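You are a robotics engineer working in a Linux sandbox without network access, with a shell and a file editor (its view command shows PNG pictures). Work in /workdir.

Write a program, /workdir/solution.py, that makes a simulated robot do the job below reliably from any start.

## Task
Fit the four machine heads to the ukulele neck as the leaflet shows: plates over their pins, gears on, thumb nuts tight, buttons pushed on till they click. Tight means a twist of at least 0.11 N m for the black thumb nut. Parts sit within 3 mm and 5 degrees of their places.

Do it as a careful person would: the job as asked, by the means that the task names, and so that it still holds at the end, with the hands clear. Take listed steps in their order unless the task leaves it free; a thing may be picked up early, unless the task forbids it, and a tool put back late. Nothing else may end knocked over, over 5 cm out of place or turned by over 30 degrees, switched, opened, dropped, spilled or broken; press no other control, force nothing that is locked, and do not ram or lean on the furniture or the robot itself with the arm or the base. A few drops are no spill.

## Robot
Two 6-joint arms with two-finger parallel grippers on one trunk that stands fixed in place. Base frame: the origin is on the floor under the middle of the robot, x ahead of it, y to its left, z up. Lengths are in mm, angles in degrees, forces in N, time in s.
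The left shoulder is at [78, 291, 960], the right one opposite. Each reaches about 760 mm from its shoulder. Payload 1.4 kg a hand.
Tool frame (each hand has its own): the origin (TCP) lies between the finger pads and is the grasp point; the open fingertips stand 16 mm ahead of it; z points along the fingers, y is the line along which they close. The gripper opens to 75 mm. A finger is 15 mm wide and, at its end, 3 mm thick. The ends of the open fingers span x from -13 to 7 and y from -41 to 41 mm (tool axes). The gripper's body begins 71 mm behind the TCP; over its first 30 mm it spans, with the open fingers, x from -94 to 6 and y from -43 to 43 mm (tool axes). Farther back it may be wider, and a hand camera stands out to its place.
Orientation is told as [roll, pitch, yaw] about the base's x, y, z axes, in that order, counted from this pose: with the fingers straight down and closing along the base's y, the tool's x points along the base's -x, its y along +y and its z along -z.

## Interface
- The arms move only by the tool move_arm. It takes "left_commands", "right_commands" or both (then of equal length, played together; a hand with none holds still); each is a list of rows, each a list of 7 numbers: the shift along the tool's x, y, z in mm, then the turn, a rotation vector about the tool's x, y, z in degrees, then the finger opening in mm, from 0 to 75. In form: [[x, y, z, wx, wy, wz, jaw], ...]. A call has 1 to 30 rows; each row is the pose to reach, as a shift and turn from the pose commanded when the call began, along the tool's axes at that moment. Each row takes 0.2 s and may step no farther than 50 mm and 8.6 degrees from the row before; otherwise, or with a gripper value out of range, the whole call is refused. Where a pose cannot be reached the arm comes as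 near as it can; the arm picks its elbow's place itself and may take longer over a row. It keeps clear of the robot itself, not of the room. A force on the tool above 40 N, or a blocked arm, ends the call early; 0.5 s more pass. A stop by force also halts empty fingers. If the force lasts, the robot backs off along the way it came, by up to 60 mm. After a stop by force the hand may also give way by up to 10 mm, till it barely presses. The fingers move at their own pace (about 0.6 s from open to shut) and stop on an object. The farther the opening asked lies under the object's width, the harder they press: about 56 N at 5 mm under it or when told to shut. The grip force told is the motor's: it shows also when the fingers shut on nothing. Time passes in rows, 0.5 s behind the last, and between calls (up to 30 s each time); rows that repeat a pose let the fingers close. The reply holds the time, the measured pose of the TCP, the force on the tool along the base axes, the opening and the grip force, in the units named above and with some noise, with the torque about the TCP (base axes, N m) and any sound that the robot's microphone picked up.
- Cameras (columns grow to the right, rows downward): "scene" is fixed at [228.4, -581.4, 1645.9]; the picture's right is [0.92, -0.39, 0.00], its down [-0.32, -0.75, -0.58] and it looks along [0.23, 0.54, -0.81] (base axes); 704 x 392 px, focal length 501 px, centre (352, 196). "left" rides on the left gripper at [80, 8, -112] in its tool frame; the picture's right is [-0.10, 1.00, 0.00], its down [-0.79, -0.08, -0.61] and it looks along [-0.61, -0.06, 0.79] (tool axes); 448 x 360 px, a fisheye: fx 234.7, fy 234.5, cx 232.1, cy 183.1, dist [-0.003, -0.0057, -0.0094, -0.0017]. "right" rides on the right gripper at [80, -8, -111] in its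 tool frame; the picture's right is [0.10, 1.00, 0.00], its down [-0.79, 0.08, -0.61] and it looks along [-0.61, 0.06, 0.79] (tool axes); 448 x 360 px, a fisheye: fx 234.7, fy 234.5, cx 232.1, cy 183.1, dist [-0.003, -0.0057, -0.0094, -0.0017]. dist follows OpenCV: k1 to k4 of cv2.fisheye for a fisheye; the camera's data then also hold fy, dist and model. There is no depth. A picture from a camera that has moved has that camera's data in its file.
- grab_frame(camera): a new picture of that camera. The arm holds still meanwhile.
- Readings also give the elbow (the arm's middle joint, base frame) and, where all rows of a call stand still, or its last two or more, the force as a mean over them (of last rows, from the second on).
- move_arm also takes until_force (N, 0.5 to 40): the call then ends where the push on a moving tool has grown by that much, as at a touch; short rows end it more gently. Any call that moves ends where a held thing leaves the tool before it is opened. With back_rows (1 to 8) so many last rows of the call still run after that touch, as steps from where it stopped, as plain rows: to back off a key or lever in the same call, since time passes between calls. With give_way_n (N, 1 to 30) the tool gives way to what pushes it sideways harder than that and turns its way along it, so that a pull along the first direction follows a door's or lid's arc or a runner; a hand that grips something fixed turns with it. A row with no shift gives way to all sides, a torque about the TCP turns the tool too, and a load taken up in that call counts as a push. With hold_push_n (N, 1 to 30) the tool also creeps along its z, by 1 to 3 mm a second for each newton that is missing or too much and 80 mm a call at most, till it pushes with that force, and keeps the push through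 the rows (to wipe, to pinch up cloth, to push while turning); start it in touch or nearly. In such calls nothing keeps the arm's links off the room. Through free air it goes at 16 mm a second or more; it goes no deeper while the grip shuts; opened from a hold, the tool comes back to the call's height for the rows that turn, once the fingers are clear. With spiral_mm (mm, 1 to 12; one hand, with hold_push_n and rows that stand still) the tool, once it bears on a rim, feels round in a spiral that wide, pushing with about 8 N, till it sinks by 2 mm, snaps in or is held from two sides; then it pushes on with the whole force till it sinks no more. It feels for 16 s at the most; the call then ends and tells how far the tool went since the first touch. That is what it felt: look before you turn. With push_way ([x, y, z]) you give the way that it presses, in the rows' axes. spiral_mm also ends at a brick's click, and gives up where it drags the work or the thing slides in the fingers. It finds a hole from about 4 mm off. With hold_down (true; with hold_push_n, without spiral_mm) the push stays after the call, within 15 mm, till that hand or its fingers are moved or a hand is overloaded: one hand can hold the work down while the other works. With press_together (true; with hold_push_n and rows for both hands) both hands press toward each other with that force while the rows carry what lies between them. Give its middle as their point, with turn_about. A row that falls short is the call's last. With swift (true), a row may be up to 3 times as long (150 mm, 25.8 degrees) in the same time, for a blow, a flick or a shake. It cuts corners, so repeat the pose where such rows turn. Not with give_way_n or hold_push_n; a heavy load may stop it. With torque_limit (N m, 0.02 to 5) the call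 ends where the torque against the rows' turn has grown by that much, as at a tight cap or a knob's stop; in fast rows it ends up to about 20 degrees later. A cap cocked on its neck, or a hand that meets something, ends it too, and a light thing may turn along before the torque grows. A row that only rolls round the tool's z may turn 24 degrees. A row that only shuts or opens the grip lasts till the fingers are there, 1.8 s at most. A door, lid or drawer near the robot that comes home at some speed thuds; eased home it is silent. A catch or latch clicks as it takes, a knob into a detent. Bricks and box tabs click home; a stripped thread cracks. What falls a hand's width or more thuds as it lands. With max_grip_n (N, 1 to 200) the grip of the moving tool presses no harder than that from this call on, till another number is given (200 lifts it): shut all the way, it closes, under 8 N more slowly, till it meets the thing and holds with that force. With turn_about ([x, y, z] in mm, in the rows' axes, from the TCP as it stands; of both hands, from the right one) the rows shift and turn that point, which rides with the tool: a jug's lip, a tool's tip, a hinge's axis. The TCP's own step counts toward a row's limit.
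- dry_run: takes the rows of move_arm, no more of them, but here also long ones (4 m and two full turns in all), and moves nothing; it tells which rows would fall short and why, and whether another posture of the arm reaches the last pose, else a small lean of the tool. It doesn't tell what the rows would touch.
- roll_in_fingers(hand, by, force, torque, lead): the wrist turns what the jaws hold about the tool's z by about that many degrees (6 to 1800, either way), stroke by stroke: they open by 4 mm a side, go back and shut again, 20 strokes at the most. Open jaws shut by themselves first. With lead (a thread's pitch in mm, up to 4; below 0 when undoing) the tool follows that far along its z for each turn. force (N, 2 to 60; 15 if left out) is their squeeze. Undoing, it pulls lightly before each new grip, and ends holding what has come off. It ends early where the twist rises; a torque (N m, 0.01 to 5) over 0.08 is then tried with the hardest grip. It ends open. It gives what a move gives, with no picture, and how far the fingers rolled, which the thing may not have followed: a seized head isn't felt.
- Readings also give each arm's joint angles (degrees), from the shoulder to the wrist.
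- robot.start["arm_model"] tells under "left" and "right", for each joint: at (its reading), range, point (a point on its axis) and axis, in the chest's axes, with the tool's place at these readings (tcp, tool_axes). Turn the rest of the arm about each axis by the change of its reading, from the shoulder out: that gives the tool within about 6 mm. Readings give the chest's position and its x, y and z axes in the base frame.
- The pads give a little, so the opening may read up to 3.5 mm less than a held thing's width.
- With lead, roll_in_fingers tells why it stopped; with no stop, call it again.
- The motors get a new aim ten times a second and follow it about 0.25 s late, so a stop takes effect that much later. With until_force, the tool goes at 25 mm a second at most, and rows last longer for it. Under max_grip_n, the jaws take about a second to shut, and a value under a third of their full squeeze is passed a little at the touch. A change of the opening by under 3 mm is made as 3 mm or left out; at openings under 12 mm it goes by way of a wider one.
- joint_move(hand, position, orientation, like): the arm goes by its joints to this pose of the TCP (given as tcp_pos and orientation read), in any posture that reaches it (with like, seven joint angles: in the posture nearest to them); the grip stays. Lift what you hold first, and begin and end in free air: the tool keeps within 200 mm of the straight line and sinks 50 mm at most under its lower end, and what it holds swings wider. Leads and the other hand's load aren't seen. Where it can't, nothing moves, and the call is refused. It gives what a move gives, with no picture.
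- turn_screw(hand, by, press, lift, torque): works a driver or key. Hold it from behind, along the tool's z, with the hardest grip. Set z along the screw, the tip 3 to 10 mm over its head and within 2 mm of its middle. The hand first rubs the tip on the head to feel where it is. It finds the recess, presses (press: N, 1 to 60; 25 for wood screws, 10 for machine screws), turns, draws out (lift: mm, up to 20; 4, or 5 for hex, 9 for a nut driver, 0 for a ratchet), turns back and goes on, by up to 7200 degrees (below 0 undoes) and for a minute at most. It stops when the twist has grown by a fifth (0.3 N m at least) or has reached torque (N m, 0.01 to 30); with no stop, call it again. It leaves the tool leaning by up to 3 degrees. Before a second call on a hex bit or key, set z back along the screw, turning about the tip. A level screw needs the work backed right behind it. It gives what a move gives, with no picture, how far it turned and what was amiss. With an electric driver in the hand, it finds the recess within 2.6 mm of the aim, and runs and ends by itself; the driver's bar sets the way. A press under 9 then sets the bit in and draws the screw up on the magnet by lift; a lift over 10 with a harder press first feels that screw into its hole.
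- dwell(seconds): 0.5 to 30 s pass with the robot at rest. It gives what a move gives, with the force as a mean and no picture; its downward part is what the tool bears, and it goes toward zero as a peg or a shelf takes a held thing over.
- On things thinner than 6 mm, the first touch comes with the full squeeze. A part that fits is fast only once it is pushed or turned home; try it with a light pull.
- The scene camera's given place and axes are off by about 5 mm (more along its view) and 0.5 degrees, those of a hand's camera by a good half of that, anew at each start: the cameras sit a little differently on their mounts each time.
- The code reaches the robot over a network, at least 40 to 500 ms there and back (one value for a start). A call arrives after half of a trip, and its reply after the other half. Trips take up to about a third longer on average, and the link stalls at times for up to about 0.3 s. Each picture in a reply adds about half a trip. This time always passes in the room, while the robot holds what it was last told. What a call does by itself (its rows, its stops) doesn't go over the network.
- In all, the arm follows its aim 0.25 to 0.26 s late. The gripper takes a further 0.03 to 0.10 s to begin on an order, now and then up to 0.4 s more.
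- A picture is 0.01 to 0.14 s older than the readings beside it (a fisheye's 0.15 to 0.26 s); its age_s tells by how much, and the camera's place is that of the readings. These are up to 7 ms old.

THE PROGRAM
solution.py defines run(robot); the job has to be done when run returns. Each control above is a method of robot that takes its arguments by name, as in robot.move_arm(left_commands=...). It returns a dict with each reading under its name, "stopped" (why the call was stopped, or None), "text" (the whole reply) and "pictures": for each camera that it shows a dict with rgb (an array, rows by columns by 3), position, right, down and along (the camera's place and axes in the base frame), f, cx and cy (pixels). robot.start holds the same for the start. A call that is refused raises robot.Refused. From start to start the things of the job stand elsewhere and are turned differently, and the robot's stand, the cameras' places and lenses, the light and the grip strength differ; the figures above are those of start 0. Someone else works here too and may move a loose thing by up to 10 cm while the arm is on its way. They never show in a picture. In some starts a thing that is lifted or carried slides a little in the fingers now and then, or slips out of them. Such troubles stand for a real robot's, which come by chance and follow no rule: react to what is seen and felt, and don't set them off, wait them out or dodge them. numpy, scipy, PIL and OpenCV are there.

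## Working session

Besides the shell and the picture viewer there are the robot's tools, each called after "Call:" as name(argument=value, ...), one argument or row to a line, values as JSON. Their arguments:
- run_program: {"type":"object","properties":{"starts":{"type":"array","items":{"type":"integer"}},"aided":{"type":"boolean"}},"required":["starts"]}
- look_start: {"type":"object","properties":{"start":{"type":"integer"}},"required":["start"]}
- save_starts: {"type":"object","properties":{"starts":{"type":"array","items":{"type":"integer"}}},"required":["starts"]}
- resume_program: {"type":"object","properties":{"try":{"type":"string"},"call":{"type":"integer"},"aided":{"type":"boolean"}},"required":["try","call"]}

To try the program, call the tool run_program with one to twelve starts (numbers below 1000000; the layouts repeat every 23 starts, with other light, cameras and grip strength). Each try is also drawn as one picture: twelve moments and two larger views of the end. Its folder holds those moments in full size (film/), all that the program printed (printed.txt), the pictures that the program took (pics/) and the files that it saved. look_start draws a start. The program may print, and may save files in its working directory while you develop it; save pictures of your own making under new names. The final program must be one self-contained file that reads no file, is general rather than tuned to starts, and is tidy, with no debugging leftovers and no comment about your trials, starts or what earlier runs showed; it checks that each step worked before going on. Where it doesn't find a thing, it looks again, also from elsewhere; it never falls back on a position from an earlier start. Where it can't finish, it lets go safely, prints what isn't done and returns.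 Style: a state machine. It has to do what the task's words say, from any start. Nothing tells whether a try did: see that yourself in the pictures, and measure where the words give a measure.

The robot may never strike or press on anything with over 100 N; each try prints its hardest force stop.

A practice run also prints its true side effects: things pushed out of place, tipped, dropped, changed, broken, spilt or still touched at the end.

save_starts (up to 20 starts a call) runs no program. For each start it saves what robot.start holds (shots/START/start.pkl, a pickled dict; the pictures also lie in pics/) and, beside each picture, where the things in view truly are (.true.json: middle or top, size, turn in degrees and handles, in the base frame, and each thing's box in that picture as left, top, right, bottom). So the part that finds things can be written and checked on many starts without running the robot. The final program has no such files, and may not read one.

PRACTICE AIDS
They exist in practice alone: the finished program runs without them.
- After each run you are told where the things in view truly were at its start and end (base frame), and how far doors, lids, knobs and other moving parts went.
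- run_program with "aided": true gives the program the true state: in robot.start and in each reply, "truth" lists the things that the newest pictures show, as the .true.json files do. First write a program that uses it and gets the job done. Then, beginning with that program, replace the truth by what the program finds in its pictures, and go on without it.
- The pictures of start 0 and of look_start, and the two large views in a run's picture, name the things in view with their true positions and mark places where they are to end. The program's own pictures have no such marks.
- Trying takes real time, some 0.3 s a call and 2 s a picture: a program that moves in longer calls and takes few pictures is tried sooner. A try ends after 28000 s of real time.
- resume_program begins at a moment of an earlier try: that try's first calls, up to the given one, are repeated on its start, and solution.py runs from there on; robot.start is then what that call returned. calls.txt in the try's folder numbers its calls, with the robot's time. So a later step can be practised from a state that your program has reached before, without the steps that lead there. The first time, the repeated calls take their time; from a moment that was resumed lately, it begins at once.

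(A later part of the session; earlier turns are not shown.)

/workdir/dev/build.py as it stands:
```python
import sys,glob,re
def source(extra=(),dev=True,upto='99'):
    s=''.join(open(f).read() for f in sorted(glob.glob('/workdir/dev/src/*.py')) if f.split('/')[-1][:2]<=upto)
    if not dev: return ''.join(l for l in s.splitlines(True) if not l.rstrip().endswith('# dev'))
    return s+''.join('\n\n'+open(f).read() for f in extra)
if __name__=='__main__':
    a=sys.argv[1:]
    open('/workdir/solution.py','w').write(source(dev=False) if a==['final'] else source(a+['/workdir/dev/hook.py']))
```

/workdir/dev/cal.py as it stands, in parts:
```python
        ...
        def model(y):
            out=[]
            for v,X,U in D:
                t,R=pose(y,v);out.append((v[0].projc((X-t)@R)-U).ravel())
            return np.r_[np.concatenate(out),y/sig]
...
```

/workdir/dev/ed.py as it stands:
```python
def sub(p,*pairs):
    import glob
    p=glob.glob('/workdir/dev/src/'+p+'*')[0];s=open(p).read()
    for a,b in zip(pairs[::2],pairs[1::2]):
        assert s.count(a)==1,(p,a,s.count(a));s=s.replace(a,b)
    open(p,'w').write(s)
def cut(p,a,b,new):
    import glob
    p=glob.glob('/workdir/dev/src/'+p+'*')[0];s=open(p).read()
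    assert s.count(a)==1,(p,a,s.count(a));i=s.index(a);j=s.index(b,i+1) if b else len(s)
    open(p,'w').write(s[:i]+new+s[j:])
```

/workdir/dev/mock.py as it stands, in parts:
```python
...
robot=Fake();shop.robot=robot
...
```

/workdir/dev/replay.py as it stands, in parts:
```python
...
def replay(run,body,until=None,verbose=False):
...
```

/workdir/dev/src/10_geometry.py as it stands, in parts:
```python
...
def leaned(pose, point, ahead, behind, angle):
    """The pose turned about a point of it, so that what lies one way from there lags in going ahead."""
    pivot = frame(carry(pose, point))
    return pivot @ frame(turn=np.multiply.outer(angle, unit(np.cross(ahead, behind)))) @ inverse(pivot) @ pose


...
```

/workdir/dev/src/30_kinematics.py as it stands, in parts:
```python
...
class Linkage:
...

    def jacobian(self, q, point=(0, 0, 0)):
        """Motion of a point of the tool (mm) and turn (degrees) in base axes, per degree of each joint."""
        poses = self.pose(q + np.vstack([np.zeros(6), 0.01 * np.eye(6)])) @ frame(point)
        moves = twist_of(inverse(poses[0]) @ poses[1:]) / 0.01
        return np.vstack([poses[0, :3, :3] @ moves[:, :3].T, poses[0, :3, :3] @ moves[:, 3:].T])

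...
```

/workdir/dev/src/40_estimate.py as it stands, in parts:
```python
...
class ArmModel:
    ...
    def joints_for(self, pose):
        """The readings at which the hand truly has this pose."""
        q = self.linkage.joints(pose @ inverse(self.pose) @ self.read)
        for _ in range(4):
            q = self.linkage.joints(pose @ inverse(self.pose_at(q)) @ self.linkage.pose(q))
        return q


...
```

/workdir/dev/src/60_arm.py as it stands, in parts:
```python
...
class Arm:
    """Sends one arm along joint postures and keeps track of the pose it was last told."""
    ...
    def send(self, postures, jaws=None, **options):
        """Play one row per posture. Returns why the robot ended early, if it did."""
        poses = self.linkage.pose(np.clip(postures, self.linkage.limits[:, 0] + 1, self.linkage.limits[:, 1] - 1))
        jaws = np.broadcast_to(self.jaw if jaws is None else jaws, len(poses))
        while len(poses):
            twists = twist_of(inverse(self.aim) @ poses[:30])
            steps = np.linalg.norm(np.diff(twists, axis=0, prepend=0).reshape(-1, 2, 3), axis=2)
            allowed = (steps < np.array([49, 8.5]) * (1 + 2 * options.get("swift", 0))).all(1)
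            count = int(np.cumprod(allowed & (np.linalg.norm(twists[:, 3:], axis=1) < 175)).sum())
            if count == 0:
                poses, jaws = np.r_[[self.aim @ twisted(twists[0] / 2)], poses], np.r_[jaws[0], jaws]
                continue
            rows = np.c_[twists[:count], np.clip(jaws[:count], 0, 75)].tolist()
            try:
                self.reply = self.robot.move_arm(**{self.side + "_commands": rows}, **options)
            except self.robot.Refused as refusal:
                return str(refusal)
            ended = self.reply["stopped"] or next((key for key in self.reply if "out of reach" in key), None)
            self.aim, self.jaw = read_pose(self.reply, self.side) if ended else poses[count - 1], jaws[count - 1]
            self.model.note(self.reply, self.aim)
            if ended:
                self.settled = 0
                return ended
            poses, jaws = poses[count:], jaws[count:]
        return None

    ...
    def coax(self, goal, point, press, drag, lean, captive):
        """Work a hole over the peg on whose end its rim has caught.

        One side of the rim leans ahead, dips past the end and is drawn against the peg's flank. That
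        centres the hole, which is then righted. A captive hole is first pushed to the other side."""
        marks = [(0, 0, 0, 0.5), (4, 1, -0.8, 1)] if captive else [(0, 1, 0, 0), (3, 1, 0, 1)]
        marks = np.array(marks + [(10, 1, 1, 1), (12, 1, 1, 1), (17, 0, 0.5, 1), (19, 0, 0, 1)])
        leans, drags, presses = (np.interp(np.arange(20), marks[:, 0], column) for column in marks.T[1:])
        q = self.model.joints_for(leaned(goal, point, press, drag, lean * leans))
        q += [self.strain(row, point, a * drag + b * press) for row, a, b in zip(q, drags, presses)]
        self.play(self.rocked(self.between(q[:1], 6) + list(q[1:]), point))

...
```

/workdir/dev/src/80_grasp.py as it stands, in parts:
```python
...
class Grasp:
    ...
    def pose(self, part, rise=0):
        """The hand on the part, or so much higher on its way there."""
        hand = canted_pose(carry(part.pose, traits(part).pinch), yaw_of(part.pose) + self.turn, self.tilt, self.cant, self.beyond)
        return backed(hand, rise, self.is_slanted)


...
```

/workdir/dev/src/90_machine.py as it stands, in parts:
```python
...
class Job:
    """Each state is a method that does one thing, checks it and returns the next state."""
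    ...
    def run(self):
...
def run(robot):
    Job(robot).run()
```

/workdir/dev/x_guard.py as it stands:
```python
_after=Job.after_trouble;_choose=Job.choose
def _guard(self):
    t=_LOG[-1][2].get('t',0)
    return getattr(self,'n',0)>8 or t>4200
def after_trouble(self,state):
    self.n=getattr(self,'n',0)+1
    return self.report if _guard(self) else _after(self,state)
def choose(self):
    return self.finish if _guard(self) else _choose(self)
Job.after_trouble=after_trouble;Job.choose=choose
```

```bash
cd /workdir && python3 - <<'E'
import sys;sys.path.insert(0,'dev')
from ed import *
sub('30','''    def jacobian(self''','''    def confined(self, q):
        """The postures within the joints' use. An elbow that is too straight is bent with the hand kept on its line."""
        bending = np.maximum(self.limits[2, 0] + 1 - q[..., 2:3], 0) * (0, -0.5, 1, -0.5, 0, 0)
        return np.clip(q + bending, self.limits[:, 0] + 1, self.limits[:, 1] - 1)

    def jacobian(self''')
sub('60','''self.linkage.pose(np.clip(postures, self.linkage.limits[:, 0] + 1, self.linkage.limits[:, 1] - 1))''','''self.linkage.pose(self.linkage.confined(np.array(postures)))''',
'''centres the hole, which is then righted. A captive hole is first pushed to the other side."""
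''','''centres the hole, which is then righted. A captive hole is first pushed to the other side."""
        options = np.linspace(lean, 0, 7)
        spare = self.linkage.spare(self.model.joints_for(leaned(goal, point, press, drag, options)))
        lean = options[np.argmax(np.minimum(spare, 1.5))]
''')
E
grep -n "coax(" dev/src/*.py; cat > dev/t43.py <<'E'
"how far beyond the limits were postures sent, per run"
from replay import *
_send=Arm.send
def send(s,p,*a,**k):
    sp=s.linkage.spare(np.array(p));
    if sp.min()<0:
        q=np.array(p)[sp.argmin()];j=np.minimum(q-s.linkage.limits[:,0],s.linkage.limits[:,1]-q).argmin();print(s.robot.n+1,ST[0],'joint',j,round(sp.min(),1),end=' | ',flush=True)
    return _send(s,p,*a,**k)
Arm.send=send;ST=['']
def go(r):
    def note(*a):
        if a[0]=='STATE': ST[0]=a[1]
    lib.note=note
    Job(r).run()
replay(sys.argv[1],go)
E
(YAW=-3.5 python3 dev/mock.py 122 0.03| cut -c1-2500) & for s in 205 208 209; do (SOL=040_start$s timeout 330 python3 dev/t43.py 040_start$s > out/t43_$s.txt 2>&1 &) ; done; wait; sleep 200; tail -n 5 out/t43_*.txt | cut -c1-1500
```

```text
dev/src/60_arm.py:129:    def coax(self, goal, point, press, drag, lean, captive):
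dev/src/85_skills.py:205:    arm.coax(goal, arm.held.seen_from(arm.model)[:3, 3], press * DOWN, drag * way, lean, True)
dev/src/88_button.py:72:        arm.coax(beside(depth - lag + 1.5), self.socket, 1.2 * ahead, 1.2 * tipping, lean, False)
LAYOUT 122
PUSH AT 1 [  0. 100.   0.  38.] 20.0 | LEAFLET [  70. -186.  -50.   -0.   -0.   -3.] | plate0 [ 404 -227] r20:7/4 | plate1 [ 467 -328] r20:9/4 | plate2 [ 466 -141] r20via:26/4 | plate2 [375 -75] l35:15/4 | plate3 [ 480 -235] r30via:24/5 | plate3 [ 441 -294] r25:11/4 | gear0 [340  62] r25:9/4 | rise 50 | gear1 [452 -73] r15:7/3 | gear2 [597  99] l40:14/5 | gear3 [604 163] l45:21/6 | nut0 [330 170] r20:7/3 | S S nut1 [ 370 -149] r15:5/3 | S S nut2 [503  90] r30:8/4 | nut2 [487  42] r30:9/5 | S S nut3 [503  90] r30:9/5 | S S button0 [398  -2] r10:5/2 | button1 [445  75] r20:7/4 | button2 [493 142] l10via:23/2 | button2 [345 -33] r45:15/5 | button3 [465  -9] r-10via:24/6 | button3 [345 -33] r40:10/5 | All four machine heads are fitted.
sim 2245 cpu 70
==> out/t43_205.txt <==

==> out/t43_208.txt <==

==> out/t43_209.txt <==
```

```bash
cd /workdir && pkill -f t43.py; tail -n 5 out/t43_*.txt | cut -c1-600; cp -r dev/src bak/src_041 && python3 dev/build.py dev/x_guard.py && python3 -m py_compile solution.py
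```

```text
==> out/t43_205.txt <==

==> out/t43_208.txt <==
bring: the right arm ended early: stopped in row 7 (right hand): the held thing left the tool; the commanded pose is now the measured one
All four machine heads are fitted.

==> out/t43_209.txt <==
```

Call:
run_program(
  starts=[229,221,225,210],
  aided=false,
)

```text
start 229: the program ran to its end; ended at 2651 s after 927 calls; force stops 0; side effects: none; picture: runs/041_start229/film.png
truly, at the start (base frame, mm): machine head middle [458.0, -124.0, 746.0], turned -91.0 degrees; brass gear middle [585.0, 116.0, 744.0], turned 160.0 degrees; machine head middle [399.0, -213.0, 746.0], turned -97.0 degrees; brass gear middle [590.0, 179.0, 744.0], turned -148.0 degrees; machine head middle [475.0, -219.0, 746.0], turned -92.0 degrees; brass gear middle [444.0, -59.0, 744.0], turned -72.0 degrees; machine head middle [466.0, -312.0, 746.0], turned -109.0 degrees; brass gear middle [329.0, 72.0, 744.0], turned -88.0 degrees; black thumb nut middle [490.0, 104.0, 745.0], turned 68.0 degrees; tuning button middle [479.0, 156.0, 744.0], turned -99.0 degrees; black thumb nut middle [363.0, -136.0, 745.0], turned -82.0 degrees; tuning button middle [433.0, 88.0, 744.0], turned -95.0 degrees; black thumb nut middle [315.0, 178.0, 745.0], turned -154.0 degrees; tuning button middle [455.0, 5.0, 744.0], turned -116.0 degrees; black thumb nut middle [475.0, 56.0, 745.0], turned -22.0 degrees; tuning button middle [388.0, 11.0, 744.0], turned -78.0 degrees
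truly, at the end (base frame, mm): machine head middle [580.0, -5.0, 796.0], turned 88.0 degrees; brass gear middle [568.0, -6.0, 797.0], turned 90.0 degrees; machine head middle [510.0, -8.0, 796.0], turned -90.0 degrees; brass gear middle [568.0, -74.0, 797.0], turned 69.0 degrees; machine head middle [580.0, -73.0, 796.0], turned 90.0 degrees; brass gear middle [522.0, -74.0, 797.0], turned -119.0 degrees; machine head middle [510.0, -76.0, 796.0], turned -90.0 degrees; brass gear middle [522.0, -6.0, 797.0], turned -32.0 degrees; black thumb nut middle [568.0, -6.0, 806.0], turned 20.0 degrees; tuning button middle [613.0, 9.0, 797.0], turned 88.0 degrees; black thumb nut middle [522.0, -74.0, 806.0], turned -100.0 degrees; tuning button middle [478.0, -91.0, 797.0], turned -90.0 degrees; black thumb nut middle [522.0, -6.0, 806.0], turned 160.0 degrees; tuning button middle [612.0, -58.0, 797.0], turned 90.0 degrees; black thumb nut middle [568.0, -74.0, 806.0], turned -81.0 degrees; tuning button middle [479.0, -23.0, 797.0], turned -90.0 degrees
check: the brass gear is not in its place
All four machine heads are fitted.
cpu 147

start 221: the program ran to its end; ended at 659 s after 204 calls; force stops 0; side effects: none; picture: runs/041_start221/film.png
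truly, at the start (base frame, mm): machine head middle [300.0, -339.0, 746.0], turned -124.0 degrees; brass gear middle [397.0, -275.0, 744.0], turned -161.0 degrees; machine head middle [218.0, -360.0, 746.0], turned -155.0 degrees; brass gear middle [521.0, -134.0, 744.0], turned -135.0 degrees; machine head middle [175.0, -438.0, 746.0], turned -135.0 degrees; brass gear middle [348.0, -117.0, 744.0], turned -73.0 degrees; machine head middle [111.0, -538.0, 746.0], turned -154.0 degrees; brass gear middle [196.0, -294.0, 744.0], turned -133.0 degrees; black thumb nut middle [567.0, -211.0, 745.0], turned 21.0 degrees; tuning button middle [421.0, -123.0, 744.0], turned -145.0 degrees; black thumb nut middle [450.0, -74.0, 745.0], turned 66.0 degrees; tuning button middle [420.0, -201.0, 744.0], turned -157.0 degrees; black thumb nut middle [498.0, -216.0, 745.0], turned 177.0 degrees; tuning button middle [365.0, -228.0, 744.0], turned -124.0 degrees; black thumb nut middle [472.0, 16.0, 745.0], turned -28.0 degrees; tuning button middle [277.0, -258.0, 744.0], turned -115.0 degrees
truly, at the end (base frame, mm): machine head middle [426.0, -295.0, 797.0], turned -135.0 degrees; brass gear middle [387.0, -83.0, 744.0], turned -116.0 degrees; machine head middle [378.0, -343.0, 797.0], turned -135.0 degrees; brass gear middle [521.0, -134.0, 744.0], turned -135.0 degrees; machine head middle [184.0, -436.0, 746.0], turned -135.0 degrees; brass gear middle [348.0, -117.0, 744.0], turned -73.0 degrees; machine head middle [86.0, -517.0, 746.0], turned -147.0 degrees; brass gear middle [196.0, -294.0, 744.0], turned -133.0 degrees; black thumb nut middle [567.0, -211.0, 745.0], turned 21.0 degrees; tuning button middle [421.0, -123.0, 744.0], turned -145.0 degrees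; black thumb nut middle [450.0, -74.0, 745.0], turned 66.0 degrees; tuning button middle [420.0, -201.0, 744.0], turned -157.0 degrees; black thumb nut middle [498.0, -216.0, 745.0], turned 177.0 degrees; tuning button middle [365.0, -228.0, 744.0], turned -124.0 degrees; black thumb nut middle [472.0, 16.0, 745.0], turned -28.0 degrees; tuning button middle [277.0, -258.0, 744.0], turned -115.0 degrees
pick: the brass gear has gone
slide_out: the right arm ended early: stopped in row 11 (right hand): the arm was blocked; the commanded pose is now the measured one
find_again: the right arm ended early: stopped in row 3 (right hand): the arm was blocked; the commanded pose is now the measured one
slide_out: the right arm ended early: right hand out of reach, approached as far as the arm can
recover: the right arm ended early: right hand out of reach, approached as far as the arm can
recover: the right arm ended early: right hand out of reach, approached as far as the arm can
slide_out: the right arm ended early: right hand out of reach, approached as far as the arm can
slide_out: the right arm ended early: right hand out of reach, approached as far as the arm can
slide_out: the right arm ended early: stopped in row 16 (right hand): the arm was blocked (forearm on something outside); the commanded pose is now the measured one
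Not done: machine head plate 3, machine head plate 4, brass gear 1, brass gear 2, brass gear 3, brass gear 4, thumb nut 1, thumb nut 2, thumb nut 3, thumb nut 4, tuning button 1, tuning button 2, tuning button 3, tuning button 4
cpu 101

start 225: the program ran to its end; ended at 2521 s after 848 calls; force stops 0; side effects: none; picture: runs/041_start225/film.png
truly, at the start (base frame, mm): machine head middle [460.0, 139.0, 746.0], turned -41.0 degrees; brass gear middle [540.0, 454.0, 744.0], turned -48.0 degrees; machine head middle [535.0, 119.0, 746.0], turned -43.0 degrees; brass gear middle [487.0, 406.0, 744.0], turned 93.0 degrees; machine head middle [579.0, 59.0, 746.0], turned -41.0 degrees; brass gear middle [329.0, 269.0, 744.0], turned -141.0 degrees; machine head middle [631.0, -52.0, 746.0], turned -52.0 degrees; brass gear middle [509.0, 189.0, 744.0], turned 8.0 degrees; black thumb nut middle [210.0, 279.0, 745.0], turned -132.0 degrees; tuning button middle [320.0, 148.0, 744.0], turned -41.0 degrees; black thumb nut middle [450.0, 429.0, 745.0], turned -129.0 degrees; tuning button middle [262.0, 226.0, 744.0], turned -28.0 degrees; black thumb nut middle [409.0, 273.0, 745.0], turned -5.0 degrees; tuning button middle [450.0, 212.0, 744.0], turned -62.0 degrees; black thumb nut middle [394.0, 220.0, 745.0], turned -118.0 degrees; tuning button middle [363.0, 123.0, 744.0], turned -27.0 degrees
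truly, at the end (base frame, mm): machine head middle [436.0, 285.0, 796.0], turned -46.0 degrees; brass gear middle [477.0, 326.0, 797.0], turned 160.0 degrees; machine head middle [484.0, 237.0, 796.0], turned -46.0 degrees; brass gear middle [492.0, 246.0, 797.0], turned 5.0 degrees; machine head middle [484.0, 336.0, 796.0], turned 135.0 degrees; brass gear middle [444.0, 295.0, 797.0], turned -173.0 degrees; machine head middle [532.0, 288.0, 796.0], turned 136.0 degrees; brass gear middle [525.0, 279.0, 797.0], turned -140.0 degrees; black thumb nut middle [525.0, 279.0, 806.0], turned 172.0 degrees; tuning button middle [424.0, 251.0, 797.0], turned -46.0 degrees; black thumb nut middle [492.0, 246.0, 806.0], turned -102.0 degrees; tuning button middle [495.0, 369.0, 797.0], turned 135.0 degrees; black thumb nut middle [477.0, 327.0, 806.0], turned -3.0 degrees; tuning button middle [543.0, 322.0, 797.0], turned 136.0 degrees; black thumb nut middle [444.0, 294.0, 806.0], turned -6.0 degrees; tuning button middle [473.0, 203.0, 797.0], turned -46.0 degrees
All four machine heads are fitted.
cpu 147

start 210: the program ran to its end; ended at 2436 s after 820 calls; force stops 0; side effects: none; picture: runs/041_start210/film.png
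truly, at the start (base frame, mm): machine head middle [406.0, -42.0, 746.0], turned -55.0 degrees; brass gear middle [400.0, 129.0, 744.0], turned 0.0 degrees; machine head middle [376.0, -141.0, 746.0], turned -90.0 degrees; brass gear middle [558.0, 210.0, 744.0], turned -89.0 degrees; machine head middle [384.0, -223.0, 746.0], turned -87.0 degrees; brass gear middle [390.0, 210.0, 744.0], turned -102.0 degrees; machine head middle [422.0, -307.0, 746.0], turned -124.0 degrees; brass gear middle [624.0, 241.0, 744.0], turned 13.0 degrees; black thumb nut middle [329.0, 214.0, 745.0], turned 167.0 degrees; tuning button middle [300.0, 161.0, 744.0], turned -77.0 degrees; black thumb nut middle [507.0, 192.0, 745.0], turned 100.0 degrees; tuning button middle [286.0, 101.0, 744.0], turned -103.0 degrees; black thumb nut middle [386.0, 39.0, 745.0], turned -121.0 degrees; tuning button middle [277.0, 16.0, 744.0], turned -83.0 degrees; black thumb nut middle [453.0, -133.0, 745.0], turned -9.0 degrees; tuning button middle [281.0, -68.0, 744.0], turned -82.0 degrees
truly, at the end (base frame, mm): machine head middle [460.0, 43.0, 796.0], turned -91.0 degrees; brass gear middle [518.0, 44.0, 797.0], turned -89.0 degrees; machine head middle [530.0, 45.0, 796.0], turned 90.0 degrees; brass gear middle [472.0, -24.0, 797.0], turned -170.0 degrees; machine head middle [460.0, -25.0, 796.0], turned -91.0 degrees; brass gear middle [472.0, 44.0, 797.0], turned 177.0 degrees; machine head middle [529.0, -23.0, 796.0], turned 91.0 degrees; brass gear middle [518.0, -25.0, 797.0], turned -48.0 degrees; black thumb nut middle [518.0, 44.0, 806.0], turned 75.0 degrees; tuning button middle [428.0, 27.0, 797.0], turned -91.0 degrees; black thumb nut middle [472.0, 44.0, 806.0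], turned 24.0 degrees; tuning button middle [428.0, -40.0, 797.0], turned -91.0 degrees; black thumb nut middle [472.0, -24.0, 806.0], turned 85.0 degrees; tuning button middle [561.0, -7.0, 797.0], turned 91.0 degrees; black thumb nut middle [518.0, -24.0, 806.0], turned 39.0 degrees; tuning button middle [562.0, 61.0, 797.0], turned 90.0 degrees
bring: the part has shifted too far in the fingers
All four machine heads are fitted.
cpu 138
```

```bash
cd /workdir; grep -v "  see " runs/041_start221/notes.txt | cut -c1-200 | sed -n '4,$p' | grep -v "line up\|lower\|touch\|pick off\|gap" | head -130
```

```text
[51 t=150] leaflet [ 58.67 -38.3  -49.8    0.     0.     5.2 ] 270.87482
[51 t=150] SURVEYED ('nut', 1.0, 567.0, -219.0) ('nut', 1.0, 453.0, -78.0) ('button', 1.0, 276.0, -259.0) ('button', 1.0, 365.0, -231.0) ('button', 1.0, 420.0, -205.0) ('button', 1.0, 423.0, -127.0) (
[51 t=150] STATE choose
[51 t=150] STATE make_room
[51 t=150] PUSH AT 1 [  0. 100.   0.  38.] 32.0
[54 t=191] LEAF -10.0 -9.81 [-0.4  0.5 -0.1]
[55 t=194] LEAF -5.0 -5.36 [1.  0.9 0.6]
[56 t=198] LEAF 0.0 -2.65 [-1.5  0.3  1.4]
[57 t=200] LEAF 5.0 2.67 [-2.6  1.3  2.2]
[58 t=204] LEAF 10.0 8.64 [-0.4  0.6  2.1]
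[59 t=206] LEAF 15.0 14.92 [-0.3  1.6  1.2]
[60 t=210] LEAF 20.0 20.5 [-1.1  0.9  2.1]
[61 t=212] LEAF 25.0 24.52 [-2.3  0.7  2.3]
[62 t=216] LEAF 30.0 30.45 [-2.   1.1  2.8]
[64 t=220] LEAFLET [ 89.61 -35.36 -49.8    0.     0.     5.26]
[64 t=220] STATE choose
[64 t=220] STATE make_room
[64 t=220] STATE choose
[64 t=220] STATE approach
[64 t=220] PLAN gear aside [ 395.27 -279.74  745.92] right 105.0 -10.0 False 17.6 5.37 [390.   -84.   741.92] 0 0
[64 t=220] rise 30
[67 t=232] confirm gear 0.8 0.48 [-0.08  0.36  0.    0.    0.   -0.  ] True
[69 t=236] confirm gear 0.55 0.4 [-0.23  0.5   0.    0.    0.   -0.  ] True
[69 t=236] STATE pick
[71 t=241] TROUBLE the brass gear has gone
[71 t=241] STATE recover
[73 t=246] STATE choose
[73 t=246] STATE approach
[73 t=246] PLAN gear aside [ 395.91 -279.85  747.76] right 315.0 40.0 False 18.67 5.27 [390.   -84.   743.76] 0 0
[73 t=246] rise 20
[76 t=258] confirm gear 0.49 0.33 [-1.21  0.45  0.    0.    0.   -0.  ] True
[78 t=263] confirm gear 0.68 0.49 [-0.44  0.5   0.    0.    0.    0.  ] True
[78 t=263] STATE pick
[85 t=280] STATE restage
[88 t=291] set down at 0.14 [ 0.1 -0.3  2.8]
[90 t=296] STATE choose
[90 t=296] STATE approach
[90 t=296] excess 7
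[90 t=296] SLIDE [  99.55 -537.81  748.84] 17.61 [-43.3  25.    0. ] [0. 0. 0.]
[90 t=296] STATE slide_out
[90 t=296] rise 10
[92 t=308] TROUBLE the right arm ended early: stopped in row 11 (right hand): the arm was blocked; the commanded pose is now the measured one
[92 t=308] STATE recover
[92 t=308] STATE find_again
[93 t=310] TROUBLE the right arm ended early: stopped in row 3 (right hand): the arm was blocked; the commanded pose is now the measured one
[93 t=310] STATE recover
[95 t=315] STATE choose
[95 t=315] STATE approach
[95 t=315] PLAN plate 0 [ 297.25 -341.56  748.84] right 0.0 15.0 True 7.96 4.71 [ 432.91 -307.79  792.96] 0 0
[95 t=315] rise 40
[98 t=326] confirm plate 0.81 0.52 [ 0.09  0.03  0.    0.    0.   -0.07] True
[100 t=331] confirm plate 0.81 0.59 [ 0.09 -0.05  0.    0.    0.   -0.32] True
[100 t=331] STATE pick
[107 t=348] STATE bring
[111 t=357] STATE put_on
[114 t=370] coax 0 [ 1.09 -0.3   5.43 -0.13 -0.02 -0.03] [-0.2 -0.4 -0.1]
[115 t=375] STATE release
[117 t=380] STATE check
[118 t=380] AFTER plate [-0.   -0.36 -0.05  0.15  0.64 -0.2 ]
[118 t=380] STATE accept
[118 t=380] STATE choose
[118 t=380] STATE approach
[118 t=380] SLIDE [ 213.4  -361.37  749.55] 10.16 [60.62 35.    0.  ] [0. 0. 0.]
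[118 t=380] STATE slide_out
[118 t=380] rise 10
[122 t=394] confirm plate 0.88 0.55 [ 0.01 -0.05  0.    0.    0.    0.39] True
[124 t=398] confirm plate 0.78 0.47 [ 0.01 -0.04  0.    0.    0.   -0.29] True
[127 t=409] poke [0.13 4.79 2.8 ] [0. 0. 0.] [0.1 0.7 5.9]
[128 t=413] slid [61.47 34.1  -0.  ] [60.62 35.    0.  ] [-1.8  0.4  3.7]
[131 t=418] confirm plate 0.79 0.5 [ 0.   -0.04  0.    0.    0.    1.02] True
[131 t=418] STATE choose
[131 t=418] STATE approach
[131 t=418] PLAN plate 1 [ 273.32 -326.74  749.51] right 0.0 5.0 True 6.43 2.39 [ 383.65 -355.38  793.64] 0 0
[134 t=429] confirm plate 0.86 0.56 [ 0.18 -0.19  0.    0.    0.   -0.63] True
[134 t=429] STATE pick
[141 t=445] STATE bring
[145 t=454] STATE put_on
[148 t=465] STATE release
[150 t=471] STATE check
[151 t=471] AFTER plate [-0.13  0.04 -0.09  0.15 -0.   -0.48]
[151 t=471] STATE accept
[151 t=471] STATE choose
[151 t=471] STATE approach
[151 t=471] SLIDE [ 167.48 -439.    748.86] 20.75 [141.42 141.42   0.  ] [0. 0. 0.]
[151 t=471] STATE slide_out
[151 t=471] rise 10
[154 t=482] confirm plate 0.94 0.42 [-0.01  0.3   0.    0.    0.    0.3 ] True
[159 t=497] poke [0.42 5.39 2.73] [0. 0. 0.] [0.1 0.3 4.7]
[160 t=498] TROUBLE the right arm ended early: right hand out of reach, approached as far as the arm can
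[160 t=498] STATE recover
[162 t=502] TROUBLE the right arm ended early: right hand out of reach, approached as far as the arm can
[162 t=502] STATE recover
[164 t=505] TROUBLE the right arm ended early: right hand out of reach, approached as far as the arm can
[164 t=505] STATE recover
[166 t=510] STATE find_again
[174 t=538] FOUND ('plate', 0.83, 102.0, -538.0) ('plate', 0.79, 178.0, -437.0)
[174 t=538] STATE choose
[174 t=538] STATE approach
[174 t=538] SLIDE [ 101.97 -538.12  749.06] 18.26 [-43.3  25.    0. ] [0. 0. 0.]
[174 t=538] STATE slide_out
[174 t=538] rise 10
[176 t=548] confirm plate 0.69 0.43 [ 0.34  0.16  0.    0.    0.   -0.02] True
[178 t=552] confirm plate 0.77 0.45 [ 0.01  0.1   0.    0.    0.   -0.35] True
[181 t=563] poke [-0.6   5.37  1.95] [0. 0. 0.] [-0.4 -0.1  4.4]
[182 t=566] TROUBLE the right arm ended early: right hand out of reach, approached as far as the arm can
[182 t=566] STATE recover
[184 t=571] STATE find_again
[193 t=603] FOUND ('plate', 0.86, 176.0, -437.0) ('plate', 0.77, 76.0, -517.0)
[193 t=603] STATE choose
[193 t=603] STATE approach
[193 t=603] SLIDE [ 176.27 -437.31  749.17] 24.4 [141.42 141.42   0.  ] [0. 0. 0.]
[193 t=603] STATE slide_out
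[193 t=603] rise 50
[194 t=620] TROUBLE the right arm ended early: right hand out of reach, approached as far as the arm can
[194 t=620] STATE recover
[194 t=620] STATE find_again
[202 t=644] FOUND ('plate', 0.77, 177.0, -437.0) ('plate', 0.77, 77.0, -517.0)
[202 t=644] STATE choose
[202 t=644] STATE approach
[202 t=644] SLIDE [  76.89 -516.72  749.16] 12.07 [-28.98   7.76   0.  ] [0. 0. 0.]
[202 t=644] STATE slide_out
[202 t=644] rise 10
[204 t=659] TROUBLE the right arm ended early: stopped in row 16 (right hand): the arm was blocked (forearm on something outside); the commanded pose is now the measured one
[204 t=659] STATE report
```

```bash
cd /workdir && sed -n '1,/^def wanted_room/p' dev/src/82_slide.py; grep -h "PLAN plate\|SLIDE\|TROUBLE" runs/034_start60/notes.txt runs/035_start83/notes.txt | cut -c1-170 | head -40
```

```text
# --------------------------------------------------------------- sliding parts out of corners


@dataclass
class Slide:
    """An arm's pose with a fingertip on a part's top, that point of the tool, where it presses, and the way to go."""
    arm: Arm = None
    hand: np.ndarray = None
    toe: np.ndarray = None
    aside: np.ndarray = None
    shift: np.ndarray = None
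    cost: float = np.inf


def pokes(arm, part, aside):
    """The shut hand in all manner of attitudes with its lowest point on a part, those points, and what speaks against each.

    A gear is drawn by a corner that dips into its hole, a nut by a level edge that hooks over its rim."""
    place, options = top_of(part) + aside, grid(np.arange(-50, 71, 4), span(45, 9), span(108, 18))
    hands = spin(2, bearing(place - arm.linkage.foot)) @ spin(1, 180 - options[:, 0]) @ spin(0, options[:, 1]) @ spin(2, options[:, 2])
    heights = carry(hands, SHUT_TOES)[..., 2]
    heights -= heights.min(1, keepdims=True)
    toes, sharpness = np.exp(-heights) @ SHUT_TOES / np.exp(-heights).sum(1, keepdims=True), np.sort(heights)[:, 1]
    if aside[2]:
        taste = 10 * np.linalg.norm(hands[:, :2, 2] - 0.75 * unit(aside[:2]), axis=1) + sharpness
    else:
        taste = (180 - lean_of(hands)) / 15 + 3 * np.maximum(3 - sharpness, 0) * (part.kind == "gear")
    return frame(place) @ hands @ frame(-toes), toes, taste


def toeholds(part, shifts):
    """Where a fingertip may press, told from the middle of a part's top, and what speaks against it for each shift.

    A nut does not follow a fingertip on its top: it is raked by its far rim. On a gear, the fingertip
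    is best set down beyond the hole, so that it slips in on its way."""
    if part.shape is SHAPES["nut"]:
        ways = np.pad(circle(1, len(HEADINGS)), ((0, 0), (0, 1)))
        return [(2 * DOWN - 12 * way, np.where(unit(shifts) @ way > 0.99, 20, np.inf)) for way in ways]
    asides = np.pad(circle(6.3, 8), ((1, 0), (0, 1)))
    pull = unit(shifts) * (part.shape is SHAPES["gear"])
    return [(aside, np.linalg.norm(aside) * (5 if part.is_tipped else 0.6) + pull @ aside) for aside in asides]


def ways_out(shop, part):
    """Shifts along the bench by which a part meets nothing and ends on bare wood, and the costs of taking it there."""
    lengths = np.arange(10, 301, 10)
    shifts = np.pad(circle(1, len(HEADINGS)), ((0, 0), (0, 1)))[:, None] * lengths[:, None]
    points = np.pad(shifts, ((0, 0), (1, 0), (0, 0)))[:, :, None] + carry(part.pose, part.shape.dots)
    local = carry(inverse(shop.neck.pose), points)
    room = np.minimum(shop.distances(points), box_distance(local[..., :2], *CRADLE))
    room = np.minimum(room, shop.from_parts(points, [part] + [other for other in shop.parts if other.trust < 0.4])).min(-1)
    free = np.cumprod(room[:, 1:] > np.minimum(room[:, :1] - 1, 5), axis=1) > 0
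    free &= shop.heights.at(shop.heights.spread(shop.heights.bare), part.middle + shifts) > part.shape.radius
    free &= np.isin(lengths, (30, 50, 70, 100, 130, 160, 200, 250, 300))
    shifts, room = shifts[free], room[:, 1:][free]
    if not len(shifts):
        return shifts, np.zeros(0)
    taking = [grasp_costs(shop, part, frame(shifts * share) @ part.pose, finished=True).min((0, 2, 3)) for share in (0.8, 1)]
    costs = np.max(taking, axis=0) + np.linalg.norm(shifts, axis=1) / 25 + np.maximum(14 - room, 0) / 2
    in_two_stages = (costs + np.linalg.norm(shifts[:, None] - shifts, axis=-1) / 8).min(1) + 25
    return shifts, np.minimum(costs, in_two_stages)


def plan_slide(shop, part):
    """The best way to slide a part, with a fingertip on its top, to where a hand can take it."""
    def hindrance(arm, ways):
        return awkwardness(shop, arm, ways + [raised(ways[-1], 22)], 0, part, least=-1)

    (shifts, onward), best = ways_out(shop, part), Slide()
    if not len(shifts):
        return best
    options = sorted(((aside, onward + cost) for aside, cost in toeholds(part, shifts)), key=lambda option: option[1].min())
    for (aside, after), arm in itertools.product(options, shop.arms):
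        if not after.min() + 5 < best.cost:
            break
        hands, toes, taste = pokes(arm, part, aside)
        first = hindrance(arm, [hands]) + taste
        kept = np.argsort(first)[:min(np.isfinite(first).sum(), 40)]
        for number in np.argsort(after)[:20]:
            if len(kept) and first.min() + 2 + after[number] < best.cost:
                ways = [frame(shifts[number] * share) @ hands[kept] for share in np.linspace(0, 1, 6)]
                cost = hindrance(arm, ways) + first[kept] + after[number]
                if cost.min() < best.cost:
                    best = Slide(arm, hands[kept[cost.argmin()]], toes[kept[cost.argmin()]], aside, shifts[number], cost.min())
    return best


def plan_fetch(shop, part, home, aside):
    """How to take a part, or else how to slide it to where it can be taken.

    What few views show is carved out too wide, so as a last resort the hand may come nearer to it."""
    for shop.heights.excess in (0, 7, 14, 21) if part.trust > LIKELY else [0]:
        plan = plan_move(shop, part, home, int(part.balks), aside=aside or part.is_tipped)
        if (plan.taking > 18 or shop.beside_neck(part.middle) < 20) and shop.on_bench(part) and traits(part).is_round:
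            nip = plan_nip(shop, part, int(part.balks))
            plan = nip if nip.taking < plan.taking + 3 * (not plan.direct) else plan
        if plan.taking > 25 and shop.on_bench(part):
            way_out = plan_slide(shop, part)
            plan = way_out if way_out.cost < plan.taking + 5 else plan
        if np.isfinite(plan.cost):
            break
    note("excess", shop.heights.excess) if shop.heights.excess else 0  # dev
    shop.heights.excess = 0
    return plan


def drag(shop, part, plan, shift):
    """Put the fingertip on the part and draw it along."""
    arm, place = plan.arm, top_of(part) + plan.aside
    hand = frame(place - carry(plan.hand, plan.toe)) @ plan.hand
    for height in (8, 3):
        arm.glide(raised(hand, height), plan.toe)
    arm.glide(hand, plan.toe, 3 * DOWN)
    toe = carry(inverse(part.pose) @ arm.pose, plan.toe)
    note("poke", toe, plan.aside, arm.force)  # dev
    missed = toe[2] < traits(part).top[2] - 6 and not plan.aside[2]
    if not missed:
        place, shares = carry(arm.pose, plan.toe), np.linspace(0, 1, int(np.linalg.norm(shift) / 5) + 2)
        q = arm.model.joints_for(frame(np.outer(shares, shift)) @ hand)
        arm.play([row + arm.strain(row, plan.toe, 3.5 * DOWN + 1.2 * unit(shift)) for row in q])
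        moved = (carry(arm.pose, plan.toe) - place) * (1, 1, 0)
        note("slid", moved, shift, arm.force)  # dev
        lay(shop, part, frame(moved) @ part.pose, 2)
        arm.move([arm.model.q])
    arm.lift(22)
    if missed:
        raise Missing(f"the fingertip finds no {KINDS[part.kind].name}")


def slide(shop, part, plan):
    """Slide a part in strides, looking after each whether it has come along."""
    goal, stride, shape = part.middle + plan.shift, 20 if part.kind == "nut" else 70, part.shape
    for _ in range(int(np.linalg.norm(plan.shift) / stride) + 3):
        left = (goal - part.middle) * (1, 1, 0)
        if np.linalg.norm(left) < 10 or part.shape is not shape or unit(left) @ unit(plan.shift) < 0.7:
            break
        drag(shop, part, plan, unit(left) * min(np.linalg.norm(left), stride))
        view, part.is_shy = shop.look(plan.arm), False
        if (plan.aside[2] or shop.shows(view, part)) and not confirm(shop, view, part, 3):
            raise Missing(f"the {KINDS[part.kind].name} has not come along")


def sweeps(shop, part):
    """A plate's ways, from above to above, on which its shaft's end sweeps a part out, and what speaks against each."""
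    shifts, onward = ways_out(shop, part)
    if not np.isfinite(onward.min(initial=np.inf)):
        raise Trouble(f"there is no way out for the {KINDS[part.kind].name}")
    numbers, sides, pitches = grid(np.argsort(onward)[:4], (-90, 90), np.arange(10, 46, 5)).T
    shifts, onward = shifts[numbers.astype(int)], onward[numbers.astype(int)]
    facing = flat(*part.middle[:2], shop.bench.pose[2, 3] + 2) @ spin(2, bearing(shifts) + sides)
    plates = facing @ flat(-8, 0) @ spin(1, -pitches) @ frame(-SHAFT_TIP)
    out, back = 10 * facing[:, :3, 0], -(part.shape.radius + 7) * unit(shifts)
    stops = [back + out - 45 * DOWN, back + out, *np.linspace(back, back + shifts + 6 * unit(shifts), 6)]
    ways = frame(np.array(stops + [stop + shifts for stop in stops[1::-1]])) @ plates
    dots = carry(ways, SHAPES["plate"].dots)
    room = np.minimum(shop.distances(dots), shop.from_parts(dots, [part])).min((0, 2))
    room = np.minimum(room, shop.beside_neck(dots[[0, -1]]).min((0, 2)))
    return ways, onward + np.where(room > -2, (6 - np.minimum(room, 6)) ** 2 / 3, np.inf) + pitches / 8


def plan_rake(shop, part):
    """How to take a loose plate so that it can sweep a part out, and which one."""
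    (ways, costs), kind = sweeps(shop, part), KINDS["plate"]
    hands = ways[:, None, None] @ grip_pose(kind.pinch, kind.turns[:, None], TILTS)[:, :, None]
    using = np.array([awkwardness(shop, arm, hands, kind.width, part, least=-1) + costs for arm in shop.arms]).min(-1)
    plans = [(plan_move(shop, plate, plate.pose, int(plate.balks), fitting=using[:, None]), plate) for plate in shop.loose(["plate"], LIKELY)]
    plans = [(plan, plate) for plan, plate in plans if np.isfinite(plan.cost)]
    if not plans:
        raise Trouble(f"nothing gets at the {KINDS[part.kind].name}")
    return min(plans, key=lambda pair: pair[0].cost)


def sweep(shop, arm, part):
    """Sweep a part out from under the headstock's edge with the shaft of the held plate."""
    ways, costs = sweeps(shop, part)
    costs += awkwardness(shop, arm, hand_for(arm, ways), KINDS["plate"].width, part, least=-2)
    if not np.isfinite(costs.min()):
        raise Trouble(f"the plate's shaft does not get at the {KINDS[part.kind].name}")
    way = ways[:, costs.argmin()]
    shop.travel(arm, hand_for(arm, way[0]))
    check_hold(shop, arm)
    hands, point = hand_for(arm, way), carry(arm.held.seen_from(arm.model), SHAFT_TIP)
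    for hand in hands[1:3]:
        arm.glide(hand, point, step=5)
        note("sweep at", twist_of(inverse(hand) @ arm.pose), arm.force)  # dev
    rows = arm.between(arm.model.joints_for(hands[3:-2]), 5)
    arm.play(arm.rocked([row + arm.strain(row, point, DOWN) for row in rows], point))
    note("swept to", twist_of(inverse(hands[-3]) @ arm.pose), arm.force)  # dev
    arm.move(arm.model.joints_for(hands[-2:]), step=8)
    lay(shop, part, way[-1] @ inverse(way[0]) @ part.pose, 2)


def wanted_room(shop, button, homes, most):
[68 t=223] TROUBLE the brass gear has gone
[85 t=270] PLAN plate 0 [ 102.58 -539.35  751.07] left 0.0 -30.0 True inf inf [ 433.58 -305.78  795.11] 0 0
[85 t=270] SLIDE 9.11 [-48.3   12.94   0.  ] [0. 0. 0.]
[87 t=281] TROUBLE the right arm ended early: stopped in row 8 (right hand): the arm was blocked; the commanded pose is now the measured one
[95 t=309] PLAN plate 0 [ 102.91 -538.19  751.07] left 0.0 -30.0 True inf inf [ 433.58 -305.78  795.11] 0 0
[95 t=309] SLIDE 9.2 [-48.3   12.94   0.  ] [0. 0. 0.]
[97 t=322] TROUBLE the right arm ended early: stopped in row 3 (right hand): the force on the tool passed its limit at 40 N (the readings are from after the stop); the co
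[105 t=347] PLAN plate 0 [ 299.03 -341.68  751.07] right 0.0 15.0 True 7.41 4.16 [ 433.58 -305.78  795.11] 0 0
[130 t=404] PLAN plate 1 [ 213.92 -361.93  750.69] left 0.0 -30.0 True inf inf [ 385.03 -353.47  794.76] 0 0
[130 t=404] SLIDE 10.15 [60.62 35.    0.  ] [0. 0. 0.]
[141 t=437] PLAN plate 1 [ 275.12 -328.01  750.19] right 0.0 10.0 True 6.41 2.4 [ 385.05 -353.97  794.24] 0 0
[161 t=487] PLAN plate 2 [ 169.23 -438.8   749.91] left 0.0 -30.0 True inf inf [ 466.   -339.23  793.79] 0 0
[161 t=487] SLIDE 16.4 [-154.55  -41.41    0.  ] [0. 0. 0.]
[171 t=523] PLAN plate 2 [ 171.57 -438.33  750.19] left 0.0 -30.0 True inf inf [ 466.02 -339.15  794.06] 0 0
[171 t=523] SLIDE 16.39 [-154.55  -41.41    0.  ] [0. 0. 0.]
[185 t=575] TROUBLE the right arm ended early: stopped in row 15 (right hand): the arm was blocked (forearm on something outside); the commanded pose is now the measured 
[188 t=582] TROUBLE the right arm ended early: stopped in row 2 (right hand): the arm was blocked (hand on the robot's body); the commanded pose is now the measured one
[188 t=582] PLAN plate 2 [ 107.17 -538.35  750.2 ] left 0.0 -30.0 True inf inf [ 466.35 -339.2   794.08] 0 0
[188 t=582] SLIDE 8.7 [-50.   0.   0.] [0. 0. 0.]
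[189 t=587] TROUBLE the right arm ended early: stopped in row 9 (right hand): the arm was blocked (forearm on something outside); the commanded pose is now the measured o
[190 t=588] TROUBLE the right arm ended early: stopped in row 3 (right hand): the arm was blocked; the commanded pose is now the measured one
[232 t=733] PLAN plate 3 [  79.11 -458.04  750.32] right 0.0 -20.0 False 23.56 8.77 [ 308.91 -169.26  744.17] 0 0
[243 t=788] PLAN plate 3 [  77.62 -458.74  750.32] right 0.0 -20.0 False 23.72 8.94 [ 308.91 -169.26  744.17] 0 0
[259 t=837] PLAN plate 3 [ 316.14 -176.77  749.79] right 180.0 10.0 True 6.32 2.3 [ 417.26 -387.27  793.68] 0 0
[688 t=1965] TROUBLE the right arm ended early: stopped in row 14 (right hand): the held thing left the tool; the commanded pose is now the measured one
[782 t=2252] TROUBLE the button's socket does not find the shaft
[67 t=220] TROUBLE the brass gear has gone
[73 t=235] TROUBLE the brass gear has gone
[107 t=340] PLAN plate 0 [  99.53 -535.39  749.6 ] left 0.0 -30.0 True inf inf [ 431.29 -305.47  793.36] 0 0
[107 t=340] SLIDE 28.16 [ -7.76 -28.98   0.  ] [0. 0. 0.]
[118 t=381] PLAN plate 0 [ 101.   -536.16  749.9 ] left 0.0 -30.0 True inf inf [ 431.35 -304.98  793.65] 0 0
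[118 t=381] SLIDE 27.97 [ -7.76 -28.98   0.  ] [0. 0. 0.]
[128 t=417] TROUBLE the machine head plate has not come along
[136 t=444] PLAN plate 0 [ 295.25 -341.29  750.24] right 0.0 15.0 True 9.42 6.16 [ 431.38 -304.94  793.98] 0 0
[157 t=500] PLAN plate 1 [  99.1  -557.31  750.11] right 0.0 35.0 True 25.1 16.06 [ 382.19 -352.68  793.88] 0 0
[180 t=563] PLAN plate 2 [ 166.68 -436.73  752.17] left 0.0 -30.0 True inf inf [ 462.57 -339.14  795.91] 0 0
[180 t=563] SLIDE 27.57 [-112.58  -65.      0.  ] [6.3 0.  0. ]
[191 t=615] PLAN plate 2 [ 212.29 -358.14  752.16] left 0.0 -30.0 True inf inf [ 462.54 -339.2   795.9 ] 0 0
[191 t=615] SLIDE 10.17 [60.62 35.    0.  ] [0. 0. 0.]
[201 t=652] PLAN plate 2 [ 273.7  -325.41  751.86] right 180.0 -10.0 True 14.58 8.55 [ 462.69 -339.26  795.6 ] 0 0
```

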